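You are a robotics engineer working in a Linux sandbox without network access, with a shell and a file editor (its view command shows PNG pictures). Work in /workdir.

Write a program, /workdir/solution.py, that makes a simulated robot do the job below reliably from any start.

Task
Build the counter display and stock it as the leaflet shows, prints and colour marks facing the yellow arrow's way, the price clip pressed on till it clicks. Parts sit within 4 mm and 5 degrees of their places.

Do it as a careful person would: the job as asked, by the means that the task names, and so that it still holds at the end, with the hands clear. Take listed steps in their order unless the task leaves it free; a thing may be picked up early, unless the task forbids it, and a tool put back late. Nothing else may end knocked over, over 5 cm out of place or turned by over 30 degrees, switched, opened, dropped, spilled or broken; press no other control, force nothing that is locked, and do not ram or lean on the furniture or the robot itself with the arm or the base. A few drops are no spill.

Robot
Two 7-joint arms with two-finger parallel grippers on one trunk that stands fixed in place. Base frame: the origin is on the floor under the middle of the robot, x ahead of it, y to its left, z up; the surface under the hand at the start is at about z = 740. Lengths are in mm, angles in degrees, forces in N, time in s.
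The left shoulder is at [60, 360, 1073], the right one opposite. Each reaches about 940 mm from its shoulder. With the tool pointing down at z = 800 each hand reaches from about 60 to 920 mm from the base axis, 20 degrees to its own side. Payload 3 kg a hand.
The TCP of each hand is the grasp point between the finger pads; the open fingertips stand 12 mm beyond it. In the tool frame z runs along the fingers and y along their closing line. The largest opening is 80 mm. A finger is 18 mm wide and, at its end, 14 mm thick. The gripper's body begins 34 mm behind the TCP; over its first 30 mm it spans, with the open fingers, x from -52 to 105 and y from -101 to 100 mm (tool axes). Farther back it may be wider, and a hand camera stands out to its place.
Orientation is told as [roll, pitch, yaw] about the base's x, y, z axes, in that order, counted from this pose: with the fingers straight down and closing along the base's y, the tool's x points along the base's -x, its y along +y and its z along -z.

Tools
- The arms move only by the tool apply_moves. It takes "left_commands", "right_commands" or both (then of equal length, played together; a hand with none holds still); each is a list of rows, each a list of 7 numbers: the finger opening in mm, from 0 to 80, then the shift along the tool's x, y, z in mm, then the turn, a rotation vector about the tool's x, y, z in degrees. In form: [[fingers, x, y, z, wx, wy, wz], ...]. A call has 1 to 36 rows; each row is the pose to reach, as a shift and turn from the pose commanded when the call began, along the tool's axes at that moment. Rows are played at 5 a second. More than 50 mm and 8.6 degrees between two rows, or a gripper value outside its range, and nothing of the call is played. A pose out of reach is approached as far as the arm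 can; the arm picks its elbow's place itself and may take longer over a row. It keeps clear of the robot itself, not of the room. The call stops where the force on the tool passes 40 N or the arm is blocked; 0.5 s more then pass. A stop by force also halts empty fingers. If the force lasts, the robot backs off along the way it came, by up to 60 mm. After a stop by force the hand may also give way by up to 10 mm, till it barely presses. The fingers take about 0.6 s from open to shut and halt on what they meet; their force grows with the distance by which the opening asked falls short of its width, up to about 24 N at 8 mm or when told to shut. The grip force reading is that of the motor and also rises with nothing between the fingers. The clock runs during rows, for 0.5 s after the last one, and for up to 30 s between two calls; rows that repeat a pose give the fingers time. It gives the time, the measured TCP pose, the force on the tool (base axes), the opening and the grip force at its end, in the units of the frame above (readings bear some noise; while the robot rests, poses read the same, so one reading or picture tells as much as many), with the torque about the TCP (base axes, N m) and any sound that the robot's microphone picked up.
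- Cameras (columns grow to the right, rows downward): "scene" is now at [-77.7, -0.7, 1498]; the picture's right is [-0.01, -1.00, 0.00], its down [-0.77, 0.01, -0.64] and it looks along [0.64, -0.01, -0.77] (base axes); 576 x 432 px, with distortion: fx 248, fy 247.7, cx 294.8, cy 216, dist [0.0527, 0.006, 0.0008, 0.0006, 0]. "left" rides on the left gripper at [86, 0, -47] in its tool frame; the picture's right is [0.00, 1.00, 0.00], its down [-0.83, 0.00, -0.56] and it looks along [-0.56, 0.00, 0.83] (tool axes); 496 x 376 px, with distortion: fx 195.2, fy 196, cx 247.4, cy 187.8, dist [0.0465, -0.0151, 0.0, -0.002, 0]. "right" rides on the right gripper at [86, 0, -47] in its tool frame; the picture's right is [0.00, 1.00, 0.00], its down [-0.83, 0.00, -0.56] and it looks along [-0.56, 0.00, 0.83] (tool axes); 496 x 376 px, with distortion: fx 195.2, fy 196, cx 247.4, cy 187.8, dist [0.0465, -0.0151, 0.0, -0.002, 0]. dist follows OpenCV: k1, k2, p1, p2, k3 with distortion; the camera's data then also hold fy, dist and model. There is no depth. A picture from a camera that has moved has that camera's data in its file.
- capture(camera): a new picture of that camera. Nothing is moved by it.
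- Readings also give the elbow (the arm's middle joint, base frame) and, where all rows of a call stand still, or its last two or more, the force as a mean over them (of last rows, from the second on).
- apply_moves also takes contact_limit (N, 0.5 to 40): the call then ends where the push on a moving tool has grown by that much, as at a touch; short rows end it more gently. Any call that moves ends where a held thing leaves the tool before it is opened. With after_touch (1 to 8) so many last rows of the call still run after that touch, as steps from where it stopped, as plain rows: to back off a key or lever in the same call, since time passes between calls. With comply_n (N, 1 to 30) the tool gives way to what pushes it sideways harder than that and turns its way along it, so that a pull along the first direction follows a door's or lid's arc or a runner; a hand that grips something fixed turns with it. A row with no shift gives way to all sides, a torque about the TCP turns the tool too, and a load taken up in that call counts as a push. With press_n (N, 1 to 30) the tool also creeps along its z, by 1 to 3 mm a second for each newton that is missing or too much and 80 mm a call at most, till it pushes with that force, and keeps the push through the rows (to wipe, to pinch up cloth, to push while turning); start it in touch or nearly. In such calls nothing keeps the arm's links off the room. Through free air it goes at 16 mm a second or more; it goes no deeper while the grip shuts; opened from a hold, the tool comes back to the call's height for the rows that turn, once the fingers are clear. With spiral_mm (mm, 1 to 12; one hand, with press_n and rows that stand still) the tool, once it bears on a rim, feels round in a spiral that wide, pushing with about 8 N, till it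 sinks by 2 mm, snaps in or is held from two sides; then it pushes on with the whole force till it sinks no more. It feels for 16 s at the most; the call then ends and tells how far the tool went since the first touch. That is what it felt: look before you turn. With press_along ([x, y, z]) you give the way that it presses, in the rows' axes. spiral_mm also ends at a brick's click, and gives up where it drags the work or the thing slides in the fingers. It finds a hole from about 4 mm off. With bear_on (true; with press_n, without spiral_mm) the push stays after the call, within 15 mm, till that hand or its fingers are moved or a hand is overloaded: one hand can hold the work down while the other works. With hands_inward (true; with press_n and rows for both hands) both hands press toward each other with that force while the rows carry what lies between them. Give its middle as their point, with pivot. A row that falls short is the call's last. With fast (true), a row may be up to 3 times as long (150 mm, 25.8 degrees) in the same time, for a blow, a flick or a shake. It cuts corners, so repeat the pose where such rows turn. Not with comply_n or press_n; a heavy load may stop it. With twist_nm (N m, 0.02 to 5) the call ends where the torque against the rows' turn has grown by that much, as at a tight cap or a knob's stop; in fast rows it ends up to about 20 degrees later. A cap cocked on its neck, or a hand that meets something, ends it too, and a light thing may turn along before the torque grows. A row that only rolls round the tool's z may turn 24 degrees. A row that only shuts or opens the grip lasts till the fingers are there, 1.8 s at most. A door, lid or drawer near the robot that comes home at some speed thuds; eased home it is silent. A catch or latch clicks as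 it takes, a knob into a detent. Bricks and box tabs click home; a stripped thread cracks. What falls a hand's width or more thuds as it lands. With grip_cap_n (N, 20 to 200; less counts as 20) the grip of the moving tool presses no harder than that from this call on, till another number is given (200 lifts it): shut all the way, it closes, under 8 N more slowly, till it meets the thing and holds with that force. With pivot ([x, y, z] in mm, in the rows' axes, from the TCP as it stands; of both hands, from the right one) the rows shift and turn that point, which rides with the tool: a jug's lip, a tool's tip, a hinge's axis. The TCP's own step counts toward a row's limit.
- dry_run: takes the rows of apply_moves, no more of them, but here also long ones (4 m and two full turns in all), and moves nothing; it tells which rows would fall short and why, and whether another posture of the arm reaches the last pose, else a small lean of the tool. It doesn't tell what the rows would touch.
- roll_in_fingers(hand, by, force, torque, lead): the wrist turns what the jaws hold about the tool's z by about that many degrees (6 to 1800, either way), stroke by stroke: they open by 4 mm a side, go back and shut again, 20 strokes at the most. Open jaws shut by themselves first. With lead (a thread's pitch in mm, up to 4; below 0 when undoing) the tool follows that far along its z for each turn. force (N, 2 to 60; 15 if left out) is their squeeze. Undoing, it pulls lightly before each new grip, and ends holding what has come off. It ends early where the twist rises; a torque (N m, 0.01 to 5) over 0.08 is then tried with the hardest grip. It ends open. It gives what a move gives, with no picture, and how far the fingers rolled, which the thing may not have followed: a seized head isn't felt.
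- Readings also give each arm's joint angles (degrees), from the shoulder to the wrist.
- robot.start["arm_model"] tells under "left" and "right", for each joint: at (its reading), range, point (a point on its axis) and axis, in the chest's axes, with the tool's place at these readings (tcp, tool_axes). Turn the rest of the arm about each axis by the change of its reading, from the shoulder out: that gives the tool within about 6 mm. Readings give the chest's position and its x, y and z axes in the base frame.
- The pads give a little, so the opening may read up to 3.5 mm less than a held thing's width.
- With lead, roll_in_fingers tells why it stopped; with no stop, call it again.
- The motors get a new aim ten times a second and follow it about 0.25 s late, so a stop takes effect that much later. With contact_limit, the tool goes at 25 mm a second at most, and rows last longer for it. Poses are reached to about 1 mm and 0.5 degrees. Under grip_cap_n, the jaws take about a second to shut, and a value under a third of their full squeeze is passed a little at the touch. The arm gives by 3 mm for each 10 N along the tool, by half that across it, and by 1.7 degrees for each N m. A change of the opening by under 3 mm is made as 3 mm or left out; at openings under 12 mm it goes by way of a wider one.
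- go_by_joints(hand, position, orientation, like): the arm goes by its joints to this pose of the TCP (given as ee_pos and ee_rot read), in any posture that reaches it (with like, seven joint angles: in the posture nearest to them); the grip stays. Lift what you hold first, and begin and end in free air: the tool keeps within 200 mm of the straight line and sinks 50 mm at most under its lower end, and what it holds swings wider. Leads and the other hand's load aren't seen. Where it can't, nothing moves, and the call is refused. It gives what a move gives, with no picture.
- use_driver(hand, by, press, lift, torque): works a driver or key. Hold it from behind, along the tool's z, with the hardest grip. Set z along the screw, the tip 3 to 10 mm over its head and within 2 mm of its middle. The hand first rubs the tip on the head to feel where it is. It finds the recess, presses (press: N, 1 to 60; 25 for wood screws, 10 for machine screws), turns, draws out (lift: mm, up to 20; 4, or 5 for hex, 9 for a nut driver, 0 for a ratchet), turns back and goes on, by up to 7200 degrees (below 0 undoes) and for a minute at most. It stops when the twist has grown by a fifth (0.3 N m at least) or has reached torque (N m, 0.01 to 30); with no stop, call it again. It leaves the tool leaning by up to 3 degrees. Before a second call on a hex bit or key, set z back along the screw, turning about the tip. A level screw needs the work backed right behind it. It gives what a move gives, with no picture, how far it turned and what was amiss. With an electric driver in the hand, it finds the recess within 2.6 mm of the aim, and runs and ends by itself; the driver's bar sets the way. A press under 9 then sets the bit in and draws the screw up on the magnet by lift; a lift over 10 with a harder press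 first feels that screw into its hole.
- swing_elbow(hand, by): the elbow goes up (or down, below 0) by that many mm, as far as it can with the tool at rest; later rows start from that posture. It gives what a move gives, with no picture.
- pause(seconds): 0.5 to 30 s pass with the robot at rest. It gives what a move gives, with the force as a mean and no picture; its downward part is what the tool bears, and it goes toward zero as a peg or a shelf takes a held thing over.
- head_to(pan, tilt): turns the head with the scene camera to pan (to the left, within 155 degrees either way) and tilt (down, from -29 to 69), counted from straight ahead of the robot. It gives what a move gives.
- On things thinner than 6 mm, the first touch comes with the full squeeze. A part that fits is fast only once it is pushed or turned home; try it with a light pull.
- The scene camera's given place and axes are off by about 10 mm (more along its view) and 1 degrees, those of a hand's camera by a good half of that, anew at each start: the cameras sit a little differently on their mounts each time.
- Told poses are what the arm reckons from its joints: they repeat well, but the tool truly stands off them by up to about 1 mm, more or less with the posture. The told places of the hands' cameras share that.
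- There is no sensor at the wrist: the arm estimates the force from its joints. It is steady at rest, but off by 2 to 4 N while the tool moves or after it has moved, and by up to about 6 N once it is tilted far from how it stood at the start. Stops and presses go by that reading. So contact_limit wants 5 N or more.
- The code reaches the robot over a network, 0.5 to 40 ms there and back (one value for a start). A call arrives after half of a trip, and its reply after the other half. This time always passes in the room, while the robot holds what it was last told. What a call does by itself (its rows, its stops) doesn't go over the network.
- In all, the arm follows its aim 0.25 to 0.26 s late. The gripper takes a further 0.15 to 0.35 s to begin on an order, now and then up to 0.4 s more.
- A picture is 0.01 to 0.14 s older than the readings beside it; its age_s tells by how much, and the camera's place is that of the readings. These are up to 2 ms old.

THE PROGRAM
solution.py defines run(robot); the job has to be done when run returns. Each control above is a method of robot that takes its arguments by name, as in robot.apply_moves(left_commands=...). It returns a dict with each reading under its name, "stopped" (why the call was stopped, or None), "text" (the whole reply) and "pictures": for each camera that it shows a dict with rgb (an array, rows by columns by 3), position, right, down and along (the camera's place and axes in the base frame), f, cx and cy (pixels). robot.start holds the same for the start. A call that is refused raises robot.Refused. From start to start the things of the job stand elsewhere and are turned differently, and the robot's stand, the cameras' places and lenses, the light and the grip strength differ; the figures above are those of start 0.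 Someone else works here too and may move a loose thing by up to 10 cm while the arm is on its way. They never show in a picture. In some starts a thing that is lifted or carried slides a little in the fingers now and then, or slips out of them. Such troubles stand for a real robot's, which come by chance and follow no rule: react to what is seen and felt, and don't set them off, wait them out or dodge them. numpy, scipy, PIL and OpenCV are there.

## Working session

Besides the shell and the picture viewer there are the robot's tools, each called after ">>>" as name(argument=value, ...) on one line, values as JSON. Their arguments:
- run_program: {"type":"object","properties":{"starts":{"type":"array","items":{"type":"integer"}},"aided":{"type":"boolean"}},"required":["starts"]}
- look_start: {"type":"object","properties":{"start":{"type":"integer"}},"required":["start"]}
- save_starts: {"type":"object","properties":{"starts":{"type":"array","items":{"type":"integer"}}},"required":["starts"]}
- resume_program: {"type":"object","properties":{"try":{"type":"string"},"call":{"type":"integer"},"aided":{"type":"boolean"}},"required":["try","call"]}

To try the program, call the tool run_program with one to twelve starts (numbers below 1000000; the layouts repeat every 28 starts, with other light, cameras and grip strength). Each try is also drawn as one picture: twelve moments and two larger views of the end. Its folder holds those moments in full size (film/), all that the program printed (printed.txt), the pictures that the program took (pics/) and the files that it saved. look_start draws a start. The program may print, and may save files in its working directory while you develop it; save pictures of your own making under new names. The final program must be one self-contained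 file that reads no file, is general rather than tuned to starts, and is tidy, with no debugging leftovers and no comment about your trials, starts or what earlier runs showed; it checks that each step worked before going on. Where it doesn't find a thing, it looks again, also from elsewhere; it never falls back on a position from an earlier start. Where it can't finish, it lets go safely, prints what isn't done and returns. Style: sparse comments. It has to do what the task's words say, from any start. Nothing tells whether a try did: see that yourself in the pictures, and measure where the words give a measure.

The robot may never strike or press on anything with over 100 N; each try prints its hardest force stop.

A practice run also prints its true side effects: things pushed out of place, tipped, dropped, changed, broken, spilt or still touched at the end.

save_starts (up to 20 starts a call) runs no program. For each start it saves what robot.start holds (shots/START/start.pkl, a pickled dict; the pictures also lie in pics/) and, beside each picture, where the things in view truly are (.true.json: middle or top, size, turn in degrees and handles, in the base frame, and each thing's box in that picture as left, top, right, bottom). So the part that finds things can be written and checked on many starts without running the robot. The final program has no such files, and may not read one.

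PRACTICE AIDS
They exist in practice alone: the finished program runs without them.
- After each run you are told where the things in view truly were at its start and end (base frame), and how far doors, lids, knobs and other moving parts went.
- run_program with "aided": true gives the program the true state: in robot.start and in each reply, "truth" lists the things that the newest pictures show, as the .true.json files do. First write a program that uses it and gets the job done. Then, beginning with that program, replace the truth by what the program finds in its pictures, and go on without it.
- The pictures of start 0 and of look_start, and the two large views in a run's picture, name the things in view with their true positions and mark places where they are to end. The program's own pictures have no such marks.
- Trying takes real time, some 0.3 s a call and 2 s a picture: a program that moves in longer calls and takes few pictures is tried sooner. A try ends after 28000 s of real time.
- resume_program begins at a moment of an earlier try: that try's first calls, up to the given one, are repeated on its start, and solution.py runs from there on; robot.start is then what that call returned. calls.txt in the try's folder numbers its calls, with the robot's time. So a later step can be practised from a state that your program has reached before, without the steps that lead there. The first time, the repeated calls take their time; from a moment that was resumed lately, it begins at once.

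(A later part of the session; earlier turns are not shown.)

```bash
cd /workdir; cat src/c_vision.py
```

```text
# ---------------------------------------------------------------- pictures

def light(facing):
    return 0.56 + 0.44 * np.clip(facing[..., 2], -0.3, 1)


def shade(material, facing):
    return PALETTE[material] * light(facing)[..., None]


def within(outline, points, margin=0):
    """Which points lie over a convex outline, at least so far from its rim."""
    return (points[..., :2] @ outline.equations[:, :2].T < -outline.equations[:, 2] - margin).all(-1)


def camera_pose(picture):
    left, _, right = np.linalg.svd(np.array([picture['right'], picture['down'], picture['along']], float).T)
    pose = np.eye(4)
    pose[:3, :3], pose[:3, 3] = left @ right, picture['position']
    return pose


class View:
    """A picture with its camera's pose and the hands that stood in front of it."""

    def __init__(self, picture, camera, mount, hands, table):
        self.told = camera_pose(picture)
        self.pose = self.told @ mount
        self.camera, self.hands, self.table = camera, hands, table
        self.focal = np.array([picture['f'], picture.get('fy', picture['f'])])
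        self.centre = np.array([picture['cx'], picture['cy']])
        self.lens = np.array(picture.get('dist', np.zeros(5)), float)
        self.image = np.asarray(picture['rgb'], np.float32)
        self.size = np.array(self.image.shape[1::-1])
        self.image = self.image * self.gain()

    def gain(self):
        """Brings the table top to its usual colour."""
        pixels = np.mgrid[4:self.size[0]:6, 4:self.size[1]:6].reshape(2, -1).T
        rays = self.rays(pixels)
        depth, owner, _, _ = cast(self.pose[:3, 3], rays, self.hands)
        bare = (owner < 0) & within(self.table, self.pose[:3, 3] + rays * depth[:, None])
        seen = cv2.blur(self.image, (3, 3))[pixels[:, 1], pixels[:, 0]] + 1
        table = PALETTE[MATERIAL['table']]
        tint = np.log(seen / table)
        level = tint.mean(1)
        tint -= level[:, None]
        weight = bare & (level > -0.9) & (level < 0.45)
        if weight.sum() < 30:
            return np.ones(3, np.float32)
        tint, level = tint[weight], level[weight]
        tries = tint[::max(1, len(tint) // 150)]
        votes = np.exp(-((tint[:, None] - tries) ** 2).sum(2) / 0.002).sum(0) * np.exp(-(tries ** 2).sum(1) / 0.06)
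        close = ((tint - tries[votes.argmax()]) ** 2).sum(1) < 0.003
        return np.exp(-np.median(tint[close], 0) - np.percentile(level[close], 60)).astype(np.float32)

    def distort(self, xy):
        k1, k2, p1, p2, k3 = self.lens
        x, y = xy[..., 0], xy[..., 1]
        r = np.minimum(x * x + y * y, 3.5)
        return np.stack([x * k + 2 * p1 * x * y + p2 * (r + 2 * x * x),
                         y * k + 2 * p2 * x * y + p1 * (r + 2 * y * y)], -1)

    def project(self, points, pose=None):
        local = apply(inv(self.pose if pose is None else pose), points)
        xy = np.where(local[..., 2:] > 8, local[..., :2] / np.maximum(local[..., 2:], 8), 9.0)
        return self.distort(np.clip(xy, -9, 9)) * self.focal + self.centre

    def rays(self, pixels):
        seen = (pixels - self.centre) / self.focal
        xy = seen.copy()
        for _ in range(5):
            xy += seen - self.distort(xy)
        rays = np.c_[xy, np.ones(len(xy))] @ self.pose[:3, :3].T
        return rays / np.linalg.norm(rays, axis=1)[:, None]

    def inside(self, pixels, border=2):
        return ((pixels >= border) & (pixels <= self.size - 1 - border)).all(-1)

    def sample(self, pixels, image=None):
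        pixels = np.ascontiguousarray(pixels, np.float32)
        return cv2.remap(self.image if image is None else image, pixels, None, cv2.INTER_CUBIC,
                         borderMode=cv2.BORDER_REPLICATE)


class Edges:
    """Points on the edges that some things should show in a view, and the steps in colour found near them."""

    PITCH = 0.5

    def __init__(self, view, things, others, radius, spacing=3.5):
        self.view = view
        eye = view.pose[:3, 3]
        found = [self.points_of(thing, eye, spacing) for thing in things]
        owner = np.concatenate([np.full(len(f[0]), i) for i, f in enumerate(found)])
        local, along = map(np.vstack, zip(*found))
        points = np.vstack([apply(t.pose, f[0]) for t, f in zip(things, found)])
        pixels = view.project(points)
        tangent = view.project(points + 0.5 * along) - pixels
        normal = tangent[:, ::-1] * [1, -1] / (np.linalg.norm(tangent, axis=1)[:, None] + 1e-9)
        keep = np.flatnonzero(view.inside(pixels, 5))
        probes = pixels[keep] + np.array([0, -0.9, 0.9, -3, 3])[:, None, None] * normal[keep]
        rays = view.rays(probes.reshape(-1, 2))
        depth, body, material, facing = (a.reshape(5, len(keep), *a.shape[1:])
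                                         for a in cast(eye, rays, [*things, *others, *view.hands]))
        before, after = self.colours(probes, body, material, facing)
        if len(keep):
            room = (body < 0) & ~within(view.table, eye + depth[..., None] * rays.reshape(5, -1, 3))
            before, after = np.where(room[1:3, :, None], view.sample(probes[3:]), [before, after])
        step = np.linalg.norm(after - before, axis=1)
        good = ((depth[0] > np.linalg.norm(points[keep] - eye, axis=1) - 0.8) & (step > 22)
                & (material != MATERIAL['hand']).all(0))
        keep, before, after, step = keep[good], before[good], after[good], step[good]
        order = np.unique(np.c_[np.round(pixels[keep] / 0.8), owner[keep]], axis=0, return_index=True)[1]
        keep, before, after, step = keep[order], before[order], after[order], step[order]
        self.owner, self.local, self.pixels, self.normal = owner[keep], local[keep], pixels[keep], normal[keep]
        self.along = along[keep]
        self.find_steps(before, after, step, radius)

    def colours(self, probes, body, material, facing):
        """The colours to expect on both sides of each point: a face is as bright as it looks near its edges."""
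        usual = light(facing[1:3])
        if not probes.size:
            return PALETTE[material[1:3]]
        key = ((body * 32 + material) * 125 + (np.rint(2 * facing) + 2) @ [25, 5, 1]).ravel()
        face = np.unique(key, return_inverse=True)[1].reshape(body.shape)
        seen, own = self.view.sample(probes[3:]), PALETTE[material[3:]]
        level = np.clip(seen.sum(-1) / own.sum(-1), 0.3, 1.25)
        weight = likeness(seen, own * level[..., None], 0.2) * (face[3:] == face[1:3])
        total, count = (np.bincount(face[3:].ravel(), w.ravel(), face.max() + 1)[face[1:3]]
                        for w in (weight * level, weight))
        return PALETTE[material[1:3]] * ((total + 2 * usual) / (count + 2))[..., None]

    def points_of(self, thing, eye, spacing):
        shape = thing.shape
        start, span = shape.ends[:, 0], shape.ends[:, 1] - shape.ends[:, 0]
        to_eye = apply(inv(thing.pose), eye) - start
        front = (shape.faces @ to_eye[..., None])[..., 0] > 0
        ends = np.clip(self.view.project(apply(thing.pose, shape.ends)), -300, 800)
        length = np.linalg.norm(ends[:, 1] - ends[:, 0], axis=1)
        counts = np.where(np.where(shape.smooth, front[:, 0] != front[:, 1], front.any(1)),
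                          np.floor(length / spacing + np.arange(len(length)) * 0.618 % 1), 0).astype(int)
        edge = np.repeat(np.arange(len(counts)), counts)
        share = (np.arange(len(edge)) - np.repeat(np.cumsum(counts) - counts, counts) + 0.5) / counts[edge]
        along = span[edge] / np.linalg.norm(span[edge], axis=1)[:, None]
        return start[edge] + share[:, None] * span[edge], along @ thing.pose[:3, :3].T

    def find_steps(self, before, after, step, radius):
        half = int(np.ceil(radius / self.PITCH)) + 6
        offsets = np.arange(-half, half + 1) * self.PITCH
        self.offsets = offsets[5:-5]
        if not len(step):
            self.strength = self.place = np.zeros((0, len(self.offsets)))
            return
        line = self.pixels[:, None] + offsets[:, None] * self.normal[:, None]
        aside = self.normal[:, None, ::-1] * [1, -1]
        profile = sum(self.view.sample(line + k * aside) for k in (-1, 0, 1)) / 3
        way = (after - before) / step[:, None]
        slope = cv2.filter2D((profile @ way[..., None])[..., 0].astype(np.float32), -1,
                             np.array([[-0.25, -0.5, 0, 0.5, 0.25]], np.float32))
        left, peak, right = slope[:, 4:-6], slope[:, 5:-5], slope[:, 6:-4]
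        alike = likeness(profile[:, 2:-8], before[:, None]) * likeness(profile[:, 8:-2], after[:, None])
        strength = np.clip((peak - 2.5) / (0.2 * step[:, None] + 2), 0, 1) * (0.25 + 0.75 * np.sqrt(alike))
        self.strength = np.where((peak > left) & (peak >= right) & self.view.inside(line[:, 5:-5]), strength, 0)
        self.place = self.offsets + self.PITCH * np.clip(
            (right - left) / (2 * np.maximum(2 * peak - left - right, 1e-3)), -0.5, 0.5)


def likeness(seen, expected, tolerance=0.3):
    """How well colours agree, mostly by their tint."""
    ratio = np.log((np.maximum(seen, 0) + 15) / (np.maximum(expected, 0) + 15))
    level = ratio.mean(-1)
    return np.exp(-((ratio - level[..., None]) ** 2).sum(-1) / tolerance ** 2 - (level / 0.9) ** 2)


class Free:
    """A small motion that a fit may give to things or views: about one frame, or each about its own."""

    def __init__(self, members, sigma, about=None):
        self.members, self.about = list(members), about
        self.axes = np.flatnonzero(sigma)
        self.sigma = np.array(sigma, float)[self.axes]
        self.value = np.zeros(6)
        self.spread = np.array(sigma, float)

    def move(self, pose, value):
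        if self.about is None:
            return pose @ twist(value)
        return self.about @ twist(value) @ inv(self.about) @ pose


def on_table(things, shift, turn, about=None):
    return Free(things, [shift, shift, 0, 0, 0, turn], frame(*(things[0].middle if about is None else about)))


def loosely(thing, shift, turn, askew):
    return Free([thing], [shift, shift, shift * askew, turn * askew, turn * askew, turn], frame(*thing.middle))


def fit(views, things, frees, others=(), radii=(8, 3), tries=400):
    """Moves the frees' members till the things' edges lie on the pictures'. Gives each thing's support."""
    others = [t for t in others if t not in things]
    first = {m: m.pose for m in [*views, *things, *(m for f in frees for m in f.members)]}
    slots = np.cumsum([0] + [len(f.axes) for f in frees])
    sigma = np.concatenate([f.sigma for f in frees] + [[]])

    def pose_of(member, state):
        pose = first[member]
        for free, start in zip(frees, slots):
            if member in free.members:
                value = np.zeros(6)
                value[free.axes] = (state * sigma)[start:start + len(free.axes)]
                pose = free.move(pose, value)
        return pose

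    def slopes(edges, state):
        out = np.zeros((len(edges.owner), len(state)))
        for number in np.unique(edges.owner):
            rows, thing = np.flatnonzero(edges.owner == number), things[number]
            for free, start in zip(frees, slots):
                if thing in free.members or edges.view in free.members:
                    for k in range(start, start + len(free.axes)):
                        nudged = state.copy()
                        nudged[k] += 0.02 / sigma[k]
                        pixels = edges.view.project(apply(pose_of(thing, nudged), edges.local[rows]),
                                                    pose_of(edges.view, nudged))
                        out[rows, k] = ((pixels - edges.pixels[rows]) * edges.normal[rows]).sum(1) * sigma[k] / 0.02
        return out

    state = np.zeros(len(sigma))
    for stage, radius in enumerate(radii):
        sets = [Edges(view, things, others, radius, 5 if radius > 6 else 3.5) for view in views]
        strength, place = np.vstack([e.strength for e in sets]), np.vstack([e.place for e in sets])
        jacobian = np.vstack([slopes(e, state) for e in sets])
        starts = [np.zeros(len(state))]
        if stage == 0 and tries and len(state) and len(strength):
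            starts += promising(jacobian, strength, tries)
        step, match, information = max((settle(jacobian, strength, place, state, s, radius) for s in starts),
                                       key=lambda r: r[1].sum() - 2 * ((state + r[0]) ** 2).sum())
        state = state + step
        for member in first:
            member.pose = pose_of(member, state)
    spread = np.sqrt(np.diag(np.linalg.inv(information))) * sigma
    for free, start in zip(frees, slots):
        free.value[free.axes] = (state * sigma)[start:start + len(free.axes)]
        free.spread[free.axes] = spread[start:start + len(free.axes)]
    owner = np.concatenate([e.owner for e in sets])
    return {t: (match[owner == i].sum() / ((owner == i).sum() + 3), int((owner == i).sum()))
            for i, t in enumerate(things)}


def crosswise(views, things, others):
    """The support of the edges that run along the first thing's x or along its y, whichever is less."""
    sets = [Edges(view, things, [t for t in others if t not in things], 2.5) for view in views]
    match = np.concatenate([(e.strength * np.exp(-0.5 * (e.place / 0.8) ** 2)).max(1, initial=0) for e in sets])
    runs = (np.vstack([e.along for e in sets]) @ things[0].pose[:3, :2]) ** 2
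    return ((match @ runs + 10) / (runs.sum(0) + 20)).min()


def promising(jacobian, strength, tries):
    """The few random steps that bring most edges near a step in colour."""
    some = slice(None, None, 1 + len(strength) // 500)
    wide = cv2.blur(cv2.dilate(strength[some].astype(np.float32), np.ones((1, 5))), (3, 1))
    wide = np.pad(wide, ((0, 0), (1, 1)))
    random = np.random.default_rng(0)
    steps = random.normal(size=(tries, jacobian.shape[1]))
    for scale in (0.3, 0.12, 0):
        index = np.clip(np.rint(steps @ jacobian[some].T / Edges.PITCH) + wide.shape[1] // 2, 0, wide.shape[1] - 1)
        best = steps[np.argsort(-wide[np.arange(len(wide)), index.astype(int)].sum(1))[:8]]
        steps = np.vstack([best, np.repeat(best, tries // 16, 0)
                           + scale * random.normal(size=(tries // 16 * 8, best.shape[1]))])
    return list(best[[0, 4]])


def settle(jacobian, strength, place, state, step, radius):
    order = np.argsort(-strength, axis=1)[:, :5]
    strength, place = np.take_along_axis(strength, order, 1), np.take_along_axis(place, order, 1)
    information = np.eye(len(state))
    for width in np.r_[np.geomspace(1.5 if step.any() else radius / 2, 0.6, 7), 0.6, 0.6, 0.6]:
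        weight = strength * np.exp(-0.5 * ((place - (jacobian @ step)[:, None]) / width) ** 2)
        total = weight.sum(1)
        goal = (weight * place).sum(1) / (total + 1e-9)
        weighted = jacobian * (total / (total + 0.25) / (width ** 2 + 0.6))[:, None]
        information = weighted.T @ jacobian + np.eye(len(state))
        step = np.linalg.solve(information, weighted.T @ goal - state)
    near = np.exp(-0.5 * ((place - (jacobian @ step)[:, None]) / 0.8) ** 2)
    return step, (strength * near).max(1, initial=0), information
```

```bash
cd /workdir; cat src/f_cell.py; cat dev.py devrun.py devstate.py x3.py xd.py
```

```text
# ---------------------------------------------------------------- moving about

class Trouble(Exception):
    """A step can't go on as planned."""


class Moved(Exception):
    """A thing is not where it was thought to be."""

    def __init__(self, thing, how):
        super().__init__(f'the {thing.name} {how}')
        self.thing = thing


class Cell:
    """The robot, the things known to be around it, and ways of moving among them."""

    def __init__(self, robot):
        self.robot = robot
        self.left, self.right = self.arms = [Arm(name, robot.start) for name in ('left', 'right')]
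        self.things = []
        self.sounds = []
        self.table = ConvexHull(rectangle(200, 1000, -750, 750))
        edge = max(600, *(arm.pose[0, 3] for arm in self.arms)) - 410
        self.bench = Thing('bench', bench_shape(), frame(edge, -200, TABLE))

    def other(self, arm):
        return self.right if arm is self.left else self.left

    def note(self, reply):
        self.sounds += [line for line in reply['text'].split('\n') if line.startswith('heard')]
        for arm in self.arms:
            arm.read(reply)
        return reply['stopped']

    def rows(self, arm, poses):
        rows, last = [], np.zeros(3)
        for pose in poses:
            row = untwist(inv(arm.aim) @ pose)
            around = row[3:] * (1 - 360 / max(np.linalg.norm(row[3:]), 1e-6))
            last = min(row[3:], around, key=lambda turn: np.linalg.norm(turn - last))
            rows.append([float(v) for v in (arm.asked, *row[:3], *last)])
        return {f'{arm.name}_commands': rows}

    def move(self, arm, *poses, step=45.0, rest=1, bearing=False, **options):
        """Goes straight from pose to pose. Gives why it stopped, if it did."""
        way = []
        for start, end in zip([arm.aim, *poses], poses):
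            way += arm.steps([start, end], step, 8.0) + [end] * rest
        while way:
            count = sum(1 for _ in itertools.takewhile(lambda pose: apart(arm.aim, pose)[1] < 150, way[:36]))
            part, way = way[:count], way[count:]
            stopped = self.note(self.robot.apply_moves(**self.rows(arm, part), **options))
            shift, turn = apart(part[-1], arm.pose)
            if not stopped and not bearing and (shift > 4 or turn > 2.5):
                stopped = 'fell short'
            # The pose commanded is not told, so it is tracked, and in free air drawn toward the pose measured.
            if stopped:
                arm.aim, arm.moves = arm.pose, 0
            else:
                arm.moves += not bearing
                arm.aim = part[-1] if bearing else between(part[-1], arm.pose, max(0.2, 1 / arm.moves))
            if stopped and arm.held:
                self.note(self.robot.pause(seconds=0.5))
            self.check_grip()
            if stopped:
                return stopped
        return None

    def check_grip(self):
        for arm in self.arms:
            if arm.held and arm.opening < max(0.45 * arm.width, arm.width - 7):
                raise Moved(arm.release(), 'has left the fingers')

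    def fingers(self, arm, opening):
        arm.asked = opening
        self.note(self.robot.apply_moves(**self.rows(arm, [arm.aim] * 2)))

    def in_reach(self, arm, poses):
        way = arm.steps([arm.aim, *poses], 2000, 70)
        try:
            return 'fall short' not in self.robot.dry_run(**self.rows(arm, way[:36]))['text']
        except self.robot.Refused:
            return False

    def obstacles(self, *without):
        return blocks_of([self.bench] + [t for t in self.things if t not in without])

    def around(self, arm, *without):
        """All that an arm has to keep clear of."""
        other = self.other(arm)
        things = [t for t in self.things if t not in (arm.held, other.held, *without)]
        return blocks_of([self.bench, *things, *self.body(other)])

    def body(self, arm):
        return [arm.hand(), arm.forearm(arm.joints)] + [arm.held] * bool(arm.held)

    def clearance(self, arm, poses, obstacles, opening=None, load=None, enough=-np.inf):
        """The least gap of a hand and its load, a (thing, grip), on the way through some poses."""
        least, skip = np.inf, 0
        for pose in [poses[0], *arm.steps(poses, 5.0, 2.0)]:
            skip -= 1
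            if skip < 0:
                moving = [arm.hand(pose, opening)] + ([load[0].at(pose @ load[1])] if load else [])
                gap = gap_between(blocks_of(moving), obstacles)
                least, skip = min(least, gap), int((gap - 12) / 8)
                if least < enough:
                    break
        return least

    def elbow_room(self, arm, joints):
        return gap_between(blocks_of([arm.forearm(joints)]), self.obstacles(arm.held))

    def routes(self, arm, start, goal, obstacles, opening=None, load=None):
        """Free ways between two poses: straight, or up, across and down, or else grown at random from both ends."""
        def free(need, *poses):
            return self.clearance(arm, poses, obstacles, opening, load, need) >= need

        def passable(*way):
            postures = (arm.posture(pose)[0] for pose in arm.steps([way[0], *way], 70, 35))
            return free(14, *way) and all(joints is not None and self.elbow_room(arm, joints) > 5 for joints in postures)

        def rises(end, need, lowest):
            ups = (arm.eased(at_height(end, height)) for height in np.arange(lowest, 1290, 18))
            return itertools.takewhile(lambda up: free(min(3, need), end, up), ups)

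        first, last = (self.clearance(arm, [end], obstacles, opening, load) - 0.6 for end in (start, goal))
        need = min(14, first, last)
        if (need > 7 or apart(start, goal)[0] < 25) and free(need, start, goal):
            yield [goal]
        lowest = max(start[2, 3], goal[2, 3]) + 5
        for up, over in zip(rises(start, first, lowest), rises(goal, last, lowest)):
            middle = arm.steps([up, over], np.linalg.norm((up - over)[:3, 3]) / 1.9 + 1, 400)[0]
            out = (middle[:3, 3] - arm.shoulder) * [1, 1, 0]
            for way in ([up, over], [up, shifted(middle, out * (480 / np.linalg.norm(out) - 1)), over]):
                if passable(*way):
                    yield [*way, goal]
        random = np.random.default_rng(0)
        trees = [[[end]] + [[end, up] for up in rises(end, need, end[2, 3] + 20)]
                 for end, need in ((start, first), (goal, last))]
        for side in (0, 1) * 120:
            way = trees[side][random.integers(len(trees[side]))]
            pose = tool(*random.normal(way[-1][:3, 3], (110, 110, 50)),
                        *random.normal(arm.angles(way[-1]) * [1, 0.6, 0.3], (35, 10, 0)))
            if pose[0, 3] > 280 and passable(way[-1], pose):
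                trees[side].append([*way, pose])
                mate = min(trees[1 - side], key=lambda other: np.dot(apart(other[-1], pose), (1, 2)))
                if passable(pose, mate[-1]):
                    yield [*way, pose, *mate[::-1]][::1 - 2 * side][1:]

    def travel(self, arm, goal, **options):
        """Takes a hand, with what it holds, to a pose by a free way."""
        other = self.other(arm)
        self.make_room(arm, [goal])
        for remedy in (None, self.park, self.raise_elbow):
            if remedy:
                remedy(other if remedy == self.park else arm)
            load = arm.held and (arm.held, arm.grip)
            for way in itertools.islice(self.routes(arm, arm.aim, goal, self.around(arm), load=load), 4):
                if self.in_reach(arm, way):
                    stopped = self.move(arm, *way, **options)
                    if not stopped:
                        return
                    if stopped != 'fell short':
                        raise Trouble(f'the {arm.name} hand was stopped on its way: {stopped}')
                    break
        raise Trouble(f'there is no free way for the {arm.name} hand')

    def swing_out(self, arm):
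        """Takes a hand with its load up and round to its own side."""
        about = frame(*arm.shoulder[:2])
        turn = frame(yaw=35 * arm.side - heading(arm.aim[:3, 3] - arm.shoulder))
        self.travel(arm, arm.eased(about @ turn @ inv(about) @ at_height(arm.aim, 1100)))

    def raise_elbow(self, arm):
        try:
            self.note(self.robot.swing_elbow(hand=arm.name, by=200))
        except self.robot.Refused:
            pass

    def make_room(self, arm, poses):
        """Parks the other arm if it is near these poses."""
        other = self.other(arm)
        mine = [arm.hand(pose, 80) for pose in poses] + [arm.held.at(pose @ arm.grip) for pose in poses if arm.held]
        mine += [arm.forearm(joints) for joints, _ in map(arm.posture, poses) if joints is not None]
        if gap_between(blocks_of(mine), blocks_of(self.body(other))) < 18:
            self.park(other)

    def park(self, arm, first=True):
        """Takes an empty hand out of the way, if need be after the other, and straightens its arm's posture."""
        goal = tool(430, 570 * arm.side, 1140)
        if arm.held or apart(arm.aim, goal)[0] < 10:
            return
        ways = itertools.islice(self.routes(arm, arm.aim, goal, self.around(arm)), 4)
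        if not any(self.in_reach(arm, way) and not self.move(arm, *way) for way in ways) and first:
            self.park(self.other(arm), False)
            return self.park(arm, False)
        if arm.pose[2, 3] > 1100 and arm.pose[1, 3] * arm.side > 330 and self.twisted(arm):
            try:
                self.note(self.robot.go_by_joints(hand=arm.name, position=goal[:3, 3].tolist(), orientation=[0, 0, 0],
                                                  like=arm.posture(goal)[0].tolist()))
                arm.aim, arm.moves = arm.pose, 0
            except self.robot.Refused:
                pass

    def twisted(self, arm):
        return abs(arm.joints[2]) > 35

    def picture(self, arm):
        picture = self.robot.capture(camera=arm.name)['pictures'][arm.name]
        other = self.other(arm)
        arm.settle(camera_pose(picture) @ inv(arm.camera))
        return View(picture, arm.name, arm.mount, [arm.hand(), other.hand(), other.forearm(other.joints)], self.table)

    def viewpoints(self, arm, points, distance, azimuth=None, dip=55, either=False, extra=(), keep_off=()):
        """Free hand poses that show these points, the best first. Extra things count as being there."""
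        target = (points.min(0) + points.max(0)) / 2
        extra = list(extra)
        there = [t for t in self.things if t.name not in [e.name for e in extra]] + extra
        obstacles = blocks_of([self.bench, *there, *keep_off])
        options = []
        for turn, down, far in itertools.product(range(0, 360, 15), (20, 30, 42, 55, 68, 80), (1.0, 1.2, 1.45, 1.75, 2.1)):
            off = 0 if azimuth is None else abs(wrap(turn - azimuth))
            off = min(off, 180 - off) if either else off
            options.append(((off / 45) ** 2 + ((down - dip) / 30) ** 2 + 2.5 * (far - 1), turn, down, far))
        found = []
        for cost, turn, down, far in sorted(options):
            if len(found) > 5 and cost > found[2][0]:
                break
            pose = watching(target, distance * far, turn, down)
            joints, strain = arm.posture(pose)
            hand = arm.hand(pose, 80)
            if strain > 2 or gap_between(blocks_of([hand, arm.forearm(joints)]), obstacles) < 22:
                continue
            eye = apply(pose, CAMERA)
            span = np.linalg.norm(points - eye, axis=1)
            rays = (points - eye) / span[:, None]
            local = rays @ frame(0, 0, 0, turn, down)[:3, :3]
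            shown = (abs(local[:, 1:]) < local[:, :1] * [1.15, 0.87]).all(1)
            shown &= cast(eye, rays, [*there, hand])[0] > span - 5
            found.append((cost + strain + 7 * (1 - shown.mean()) + apart(arm.aim, pose)[1] / 400, pose))
            found.sort(key=lambda option: option[0])
        return [pose for _, pose in found]

    def aim_at(self, arm, points, distance, **wishes):
        """Takes a hand to a good place for a picture of these points."""
        for pose in self.viewpoints(arm, np.asarray(points), distance, **wishes)[:4]:
            try:
                if arm.asked < 80:
                    self.fingers(arm, 80)
                return self.travel(arm, pose, rest=2)
            except Trouble:
                continue
        raise Trouble(f'the {arm.name} hand finds no place to look from')

    def look(self, arm, points, distance, **wishes):
        self.aim_at(arm, points, distance, **wishes)
        return self.picture(arm)
import warnings; warnings.filterwarnings('ignore','Gimbal')
import glob, pickle, time, json
from tools import sv, grid, shots, ld
for f in sorted(glob.glob('/workdir/src/[a-y]_*.py')): exec(compile(open(f).read(),f,'exec'))
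np.set_printoptions(precision=2,suppress=True,linewidth=170)
T0=ConvexHull(rectangle(200,1000,-750,750))
def tpose(r,h): return frame(*r[h+'_ee_pos'],*r[h+'_ee_rot'][::-1])@DOWN
def mkview(p,mount=None,read=None,cam=None,table=None):
    r=read or p['read']; cam=cam or p['cam']
    hands=[Thing(h,hand_shape(round(r[h+'_grip_width'])),tpose(r,h)) for h in('left','right')]
    return View(p,cam,np.eye(4) if mount is None else mount,hands,table or T0)
def overlay(v,things,others=(),k=2,crop=None,flip=True):
    e=Edges(v,things,[o for o in others if o not in things],3,2.0)
    im=cv2.resize(np.clip(v.image,0,255).astype('u1'),None,fx=k,fy=k,interpolation=cv2.INTER_CUBIC)
    m=(e.strength*np.exp(-.5*(e.place/.8)**2)).max(1,initial=0)
    for p,q in zip(e.pixels,m): cv2.circle(im,tuple(int(round(c)) for c in (p+.5)*k-.5),0 if k<3 else 1,(0,255,0) if q>.3 else (255,0,0),-1)
    if crop is not None: im=im[int(crop[1]*k):int(crop[3]*k),int(crop[0]*k):int(crop[2]*k)]
    return im[::-1,::-1] if flip and v.camera!='scene' else im
def render(v,things):
    px=np.mgrid[0:v.size[1],0:v.size[0]].reshape(2,-1).T[:,::-1].astype(float)
    d,o,m,f=cast(v.pose[:3,3],v.rays(px),things+v.hands)
    return shade(m,f).reshape(v.size[1],v.size[0],3).astype('u1'),m.reshape(v.size[::-1]),f[:,2].reshape(v.size[::-1])
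def pstr(P):
    r=Rotation.from_matrix(P[:3,:3]).as_euler('xyz',degrees=True)
    return '(%.1f %.1f %.1f | yaw %.2f p %.2f r %.2f)'%(*P[:3,3],r[2],r[1],r[0])
def fitdims(builder,kw,things,views,others,iters=3,prior=1.5):
    """fit builder's keyword dims given poses"""
    kw=dict(kw); names=list(kw)
    for it in range(iters):
        sh=[builder(i,**kw) for i in range(len(things))]
        for t,s in zip(things,sh): t.shape=s
        sets=[Edges(v,things,[o for o in others if o not in things],4,2.5) for v in views]
        J=[]
        alt=[[builder(i,**dict(kw,**{n:kw[n]+ (.002 if abs(kw[n])<1 and kw[n]!=0 else .05)})) for i in range(len(things))] for n in names]
        for e in sets:
            j=np.zeros((len(e.owner),len(names)))
            for i,t in enumerate(things):
                r=e.owner==i
                for k in range(len(names)):
                    en=alt[k][i].ends[e.edge[r]]; P=en[:,0]+e.share[r,None]*(en[:,1]-en[:,0])
                    j[r,k]=((e.view.project(apply(t.pose,P))-e.pixels[r])*e.normal[r]).sum(1)/.05*prior
            J.append(j)
        st,m,inf=settle(np.vstack(J),np.vstack([e.strength for e in sets]),np.vstack([e.place for e in sets]),np.zeros(len(names)),np.zeros(len(names)),3)
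        for n,s in zip(names,st): kw[n]+=s*prior*(.04 if abs(kw[n])<1 and kw[n]!=0 else 1)
    for i,t in enumerate(things): t.shape=builder(i,**kw)
    print(things[0].name,', '.join('%s=%.2f(%.2f)'%(n,kw[n],s) for n,s in zip(names,np.sqrt(np.diag(np.linalg.inv(inf)))*prior)),'match %.2f'%m.mean())
    return kw
def defaults(f):
    import inspect
    return {k:p.default for k,p in inspect.signature(f).parameters.items() if p.default is not inspect._empty}
LOG=[]
def log(*a): LOG.append(' '.join(map(str,a)))
class Fake:
    class Refused(Exception): pass
    def __init__(s,st): s.start=st
    def dry_run(s,**k): return {'text':''}
def truth(s): return json.load(open(f'/workdir/shots/{s%28}/pics/000_scene.true.json'))['things']
def off(P,mid,T,name):
    c=[t for t in T if t['name']==name]; m=apply(P,mid)
    if not c: return None
    t=min(c,key=lambda t:np.linalg.norm(m-t['centre'])); return np.r_[m-t['centre'],wrap(heading(P[:,0])-t['yaw'])]
def pics(run): return [pickle.load(open(f,'rb')) for f in sorted(glob.glob(f'/workdir/runs/{run}/p[0-9]*.pkl'))]
def pic(run,i): return pickle.load(open(f'/workdir/runs/{run}/p{i:03d}.pkl','rb'))
def show(run,idx,cols=4,k=.7,name='a'): grid(name,[pic(run,i)['rgb'][::-1,::-1] for i in idx],cols,k,labels=list(idx))

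def offline(run,tag,last=None):
    run=sorted(glob.glob(f'/workdir/runs/{run}*'))[0]
    st=pickle.load(open(f'{run}/state_{tag}.pkl','rb')); s0=ld(0)
    start={**s0,**st.get('last',{}),**(last or {})}
    J=Job(Fake(start))
    for n,p,h,pl,*su in st['things']: J.put(J.part[n],p,h and J.part[h],pl); J.part[n].askew=(su+[False,False])[1]
    L=J.part['leaflet']
    if L.pose[2,2]>.99: L.pose=L.pose@frame(0,0,5,roll=-30.7)
    for a,s in zip(J.arms,st['arms']): a.mount,a.camera,a.asked,a.aim,a.moves=s
    for a,(n,g,w) in zip(J.arms,st.get('held',[])): a.held,a.grip,a.width=n and J.part[n],g,w
    J.overviews=[]; J.table=st.get('table',J.table); J.bench.pose=frame(*J.tray.pose[:2,3]-[228,0],TABLE); J.table=ConvexHull(np.maximum(J.table.points,[J.tray.pose[0,3]-208,-np.inf]))
    for a,(im,p) in zip(J.arms,st['over']):
        v=View(s0['pictures'][a.name],a.name,np.eye(4),[],J.table); v.image,v.pose=im,p; J.overviews.append(v)
    return J
def sight_state(run,n):
    """J, arm, hosts, views, truth for a dumped sight"""
    run=sorted(glob.glob(f'/workdir/runs/{run}*'))[0]; d=pickle.load(open(f'{run}/sight_{n:03d}.pkl','rb')); J=offline(run.split('/')[-1],0); J.things=[]
    for nm,p,h,pl in d['things']: J.put(J.part[nm],p,h and J.part[h],pl)
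    arm=getattr(J,d['arm']); views=[]
    for a,p,j in zip(J.arms,d['poses'],d['joints']): a.pose,a.joints=p,j
    arm.held,arm.grip=J.part[d['held']],d['grip']
    if abs(d['shape']-1).max()>1e-6: arm.held.shape=joined((arm.held.usual,np.diag([*d['shape'],1])))
    for i in range(n-d['nv'],n):
        p=pickle.load(open(f'{run}/p{i:03d}.pkl','rb'))
        for a in J.arms: a.opening=p['read'][a.name+'_grip_width']
        a=getattr(J,p['cam']); o=J.other(a); views.append(View(p,a.name,a.mount,[a.hand(),o.hand(),o.forearm(o.joints)],J.table))
    return J,arm,[J.part[h] for h in d['hosts']],views,p['truth'],d
def zoom(v,things,others,at,w=60,k=4):
    c=v.project(at); x0,y0=int(np.clip(c[0]-w,0,v.size[0]-2*w)),int(np.clip(c[1]-w,0,v.size[1]-2*w))
    return overlay(v,things,others,k,(x0,y0,x0+2*w,y0+2*w))


# ---- dev wrapper
import warnings; warnings.filterwarnings('ignore','Gimbal')
import pickle as _pk, time as _tm
np.set_printoptions(precision=1,suppress=True,linewidth=200)
_LOG=open('log.txt','a')
def log(*a): print(*a,file=_LOG,flush=True)
def pstr(P):
    r=Rotation.from_matrix(P[:3,:3]).as_euler('xyz',degrees=True)
    return '(%.1f %.1f %.1f | %.1f %.1f %.1f)'%(*P[:3,3],r[2],r[1],r[0])
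class Spy:
    def __init__(s,r): s.r=r; s.start=r.start; s.Refused=r.Refused; s.n=0; s.last=r.start; s.np=0
    def fill(s):
        s.start=dict(s.start,pictures={h:s.r.capture(camera=h)['pictures'][h] for h in('left','right')}); return s
    def __getattr__(s,name):
        f=getattr(s.r,name)
        def g(**kw):
            t=_tm.time(); o=f(**kw); s.n+=1
            if name=='capture':
                p=dict(o['pictures'][kw['camera']]); p['rgb']=np.array(p['rgb']); p['cam']=kw['camera']; p['truth']=o.get('truth')
                p['read']={k:v for k,v in s.last.items() if k not in('pictures','text','truth')}
                _pk.dump(p,open('p%03d.pkl'%s.np,'wb')); log('#%d capture %s -> p%03d'%(s.n,kw['camera'],s.np)); s.np+=1
            elif name=='dry_run': log('#%d dry'%s.n,o['text'][:150].replace('\n',' '))
            else:
                s.last=o; h=kw.get('hand') or ('left' if 'left_commands' in kw else 'right')
                snd=[l for l in o['text'].split('\n') if l.startswith('heard')]
                log('#%d %s %s t%.0f n%d'%(s.n,name[:5],h[0],o['time'],len(kw.get(h+'_commands',[]))),o[h+'_ee_pos'],o[h+'_ee_rot'][::-1],'w',o[h+'_grip_width'],'F',o[h+'_wrist_force'],{k:v for k,v in kw.items() if 'commands' not in k and k not in('position','orientation','like')} or '',(o['stopped'] or '')[:STOPLEN],*snd)
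            return o
        return g
STOPLEN=90
import os,traceback
def save_state(J,tag):
    st=dict(bench=J.bench.pose,table=J.table,n=J.robot.n,np=J.robot.np,things=[(t.name,t.pose,t.host and t.host.name,t.play,t.sure,t.askew) for t in J.things],arms=[(a.mount,a.camera,a.asked,a.aim,a.moves) for a in J.arms],
            last={k:v for k,v in J.robot.last.items() if k not in('pictures','truth')},model=J.robot.start['arm_model'],held=[(a.held and a.held.name,a.grip,getattr(a,'width',0)) for a in J.arms],
            over=[(v.image,v.pose) for v in getattr(J,'overviews',[])])
    _pk.dump(st,open('state_%s.pkl'%tag,'wb'))
def load_state(J,path):
    st=_pk.load(open(path,'rb'))
    for n,p,h,pl,*su in st['things']: J.put(J.part[n],p,h and J.part[h],pl); J.part[n].sure,J.part[n].askew=(su+[False,False])[:2]
    L=J.part['leaflet']
    if L.pose[2,2]>.99: L.pose=L.pose@frame(0,0,5,roll=-30.7)
    for a,s in zip(J.arms,st['arms']): a.mount,a.camera,a.asked,a.aim,a.moves=s
    J.robot.n=st['n']; J.overviews=[]; J.bench.pose=frame(*J.tray.pose[:2,3]-[228,0],TABLE); J.table=ConvexHull(np.maximum(st["table"].points,[J.tray.pose[0,3]-208,-np.inf]))
    for a,(im,p) in zip(J.arms,st['over']):
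        v=View(J.robot.start['pictures'][a.name],a.name,np.eye(4),[],J.table); v.image,v.pose=im,p; J.overviews.append(v)

_sight=Job.sight
def _sight2(J,arm,hosts,views):
    d=dict(np=J.robot.np,nv=len(views),cams=[v.camera for v in views],arm=arm.name,held=arm.held.name,hosts=[h.name for h in hosts],grip=arm.grip,poses=[a.pose for a in J.arms],joints=[a.joints for a in J.arms],
        things=[(t.name,t.pose,t.host and t.host.name,t.play) for t in J.things],shape=(arm.held.shape.high-arm.held.shape.low)/(arm.held.usual.high-arm.held.usual.low))
    r=_sight(J,arm,hosts,views); d['after']={t.name:t.pose for t in J.things}
    _pk.dump(d,open('sight_%03d.pkl'%d['np'],'wb')); return r
Job.sight=_sight2
def run(robot):
    J=Job(Spy(robot).fill() if RESUME else Spy(robot))
    try:
        if RESUME: load_state(J,'/workdir/runs/%s/state_%d.pkl'%RESUME); J.robot.n+=2
        else: J.survey()
        for i,(thing,seat) in enumerate(J.steps()):
            if RESUME and i<RESUME[1]: continue
            if i>STOP: break
            save_state(J,i); log('== step',i,thing.name,'call',J.robot.n)
            J.install(thing,seat)
        else:
            save_state(J,50); log('== step 50 inspect call',J.robot.n)
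            log('NOTE inspect',[t.name for t in J.inspect()])
            J.stand_down(); log('DONE')
    except Exception as e: log('FAIL',repr(e),' < '.join('%s:%d'%(f.name,f.lineno) for f in traceback.extract_tb(e.__traceback__)[::-1])); save_state(J,99)

_lift=Job.lift; _rng=np.random.default_rng(SEED); _dropped=set()
def _lift2(J,arm):
    _lift(J,arm); t=arm.held
    if t.name in _dropped or not any(t.name.endswith(d) for d in DROP): return
    _dropped.add(t.name); seat=dict(J.steps())[t]
    try: way=next(J.routes(arm,arm.aim,raised(seat.goal(),seat.depth+HOVER)@inv(arm.grip),J.around(arm),load=(t,arm.grip)))
    except StopIteration: way=[raised(arm.aim,100)]
    P=arm.steps([arm.aim,*way],15,8); k=min(len(P)-1,int(_rng.uniform(5,13))); J.move(arm,*P[:k+1],rest=0)
    log('  DROP',t.name,pstr(t.pose)); J.fingers(arm,min(80,arm.width+8)); J.fingers(arm,0); J.check_grip()
Job.lift=_lift2
def run(robot):
    J=Job(Spy(robot).fill() if RESUME else Spy(robot))
    if RESUME: load_state(J,'/workdir/runs/%s/state_%d.pkl'%RESUME); J.robot.n+=2
    else: J.survey()
    for i,(thing,seat) in enumerate(J.steps()):
        if RESUME and i<RESUME[1]: continue
        if i>STOP: break
        save_state(J,i); log('== step',i,thing.name,'call',J.robot.n)
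        try: J.install(thing,seat)
        except Exception as e:
            log('FAIL',repr(e),' < '.join('%s:%d'%(f.name,f.lineno) for f in traceback.extract_tb(e.__traceback__)[::-1])); save_state(J,100+i)
            if i in(1,2,4,5,6,16) or any(a.held for a in J.arms): break
```

```bash
cd /workdir; head -c 1200 runs/042_start125/calls.txt; echo; sed -n 66,72p runs/042_start125/calls.txt | cut -c1-300; cat runs/042_start125/pics/069_left.json | tr -d ' \n' | cut -c1-700; echo; ls runs/042_start125/pics/*.png | xargs -n1 basename | tr '\n' ' '; cat runs/042_start125/printed.txt
```

```text
1 1.2 s apply_moves
2 2.3 s apply_moves
3 2.3 s dry_run
4 3.4 s apply_moves
5 3.4 s capture
6 3.4 s dry_run
7 4.7 s apply_moves
8 4.7 s capture
9 4.7 s dry_run
10 7.8 s apply_moves
11 7.8 s capture
12 16.6 s apply_moves
13 16.6 s dry_run
14 19.1 s apply_moves
15 19.1 s capture
16 19.1 s dry_run
17 21.4 s apply_moves
18 21.5 s dry_run
19 25.0 s apply_moves
20 25.0 s capture
21 25.0 s dry_run
22 28.9 s apply_moves
23 28.9 s capture
24 29.1 s dry_run
25 33.4 s apply_moves
26 35.5 s apply_moves
27 35.5 s capture
28 35.6 s dry_run
29 38.3 s apply_moves
30 38.3 s capture
31 39.8 s apply_moves
32 39.9 s dry_run
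33 42.7 s apply_moves
34 42.7 s dry_run
35 46.4 s apply_moves
36 46.4 s capture
37 46.5 s dry_run
38 49.6 s apply_moves
39 49.6 s capture
40 49.6 s dry_run
41 53.6 s apply_moves
42 53.6 s capture
43 53.6 s dry_run
44 58.4 s apply_moves
45 59.5 s apply_moves
46 59.5 s capture
47 59.5 s dry_run
48 61.2 s apply_moves
49 61.2 s capture
50 61.3 s dry_run
51 64.3 s apply_moves
52 64.3 s capture
53 88.8 s dry_run
54 92.2 s apply_moves
55 92.2 s dry_run
56 93.7 s apply_moves
57 93.7 s dry_run
58 97.0 s apply_moves
59 97.0 s capture
60 100.0 s apply_moves
61 100.0 s dry_run
62 104.6 s apply
66 113.6 s apply_moves
67 113.6 s capture
68 113.8 s dry_run
69 117.1 s apply_moves
70 117.1 s capture
71 117.1 s dry_run
72 120.4 s apply_moves
{"position":[543.4,109.7,875.9],"right":[-0.9848,0.1736,0.001],"down":[0.1518,0.8581,0.4905],"along":[0.0843,0.4833,-0.8715],"f":195.2,"cx":247.4,"cy":187.8,"fy":196.0,"dist":[0.0465,-0.0151,0.0,-0.002,0],"model":"radial","age_s":0.036}

000_left.png 000_right.png 000_scene.png 005_left.png 008_right.png 012_left.png 017_left.png 023_left.png 026_left.png 031_left.png 034_left.png 042_right.png 045_right.png 049_right.png 054_right.png 057_right.png 060_right.png 069_left.png 075_left.png 079_left.png 083_left.png 086_left.png 095_left.png 101_left.png 105_left.png 108_left.png 111_left.png 119_left.png 125_left.png 129_left.png 132_left.png 136_left.png 144_left.png 150_left.png 153_left.png 163_left.png 171_left.png 179_left.png 189_left.png 193_left.png 198_left.png 203_left.png 209_left.png 212_left.png 215_left.png 220_left.png 230_left.png 240_left.png 246_left.png 253_left.png 261_left.png 268_left.png 274_left.png 281_left.png 289_left.png 298_left.png 306_left.png 315_left.png 323_left.png Looking again, as the base is not where it was.
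Looking again, as the base is not where it was.
Looking again, as the base is not where it was.
Looking again, as the base is not where it was.
Looking again, as the clip is not where it was.
Stopped: the clip does not get to its place.
Not in place: clip, near wing, far wing, brace, lip balm tier, serum tier, cream tier, pink cream, green cream, yellow cream, pink serum, green serum, yellow serum, pink lip balm, green lip balm, yellow lip balm, header, topper.
```

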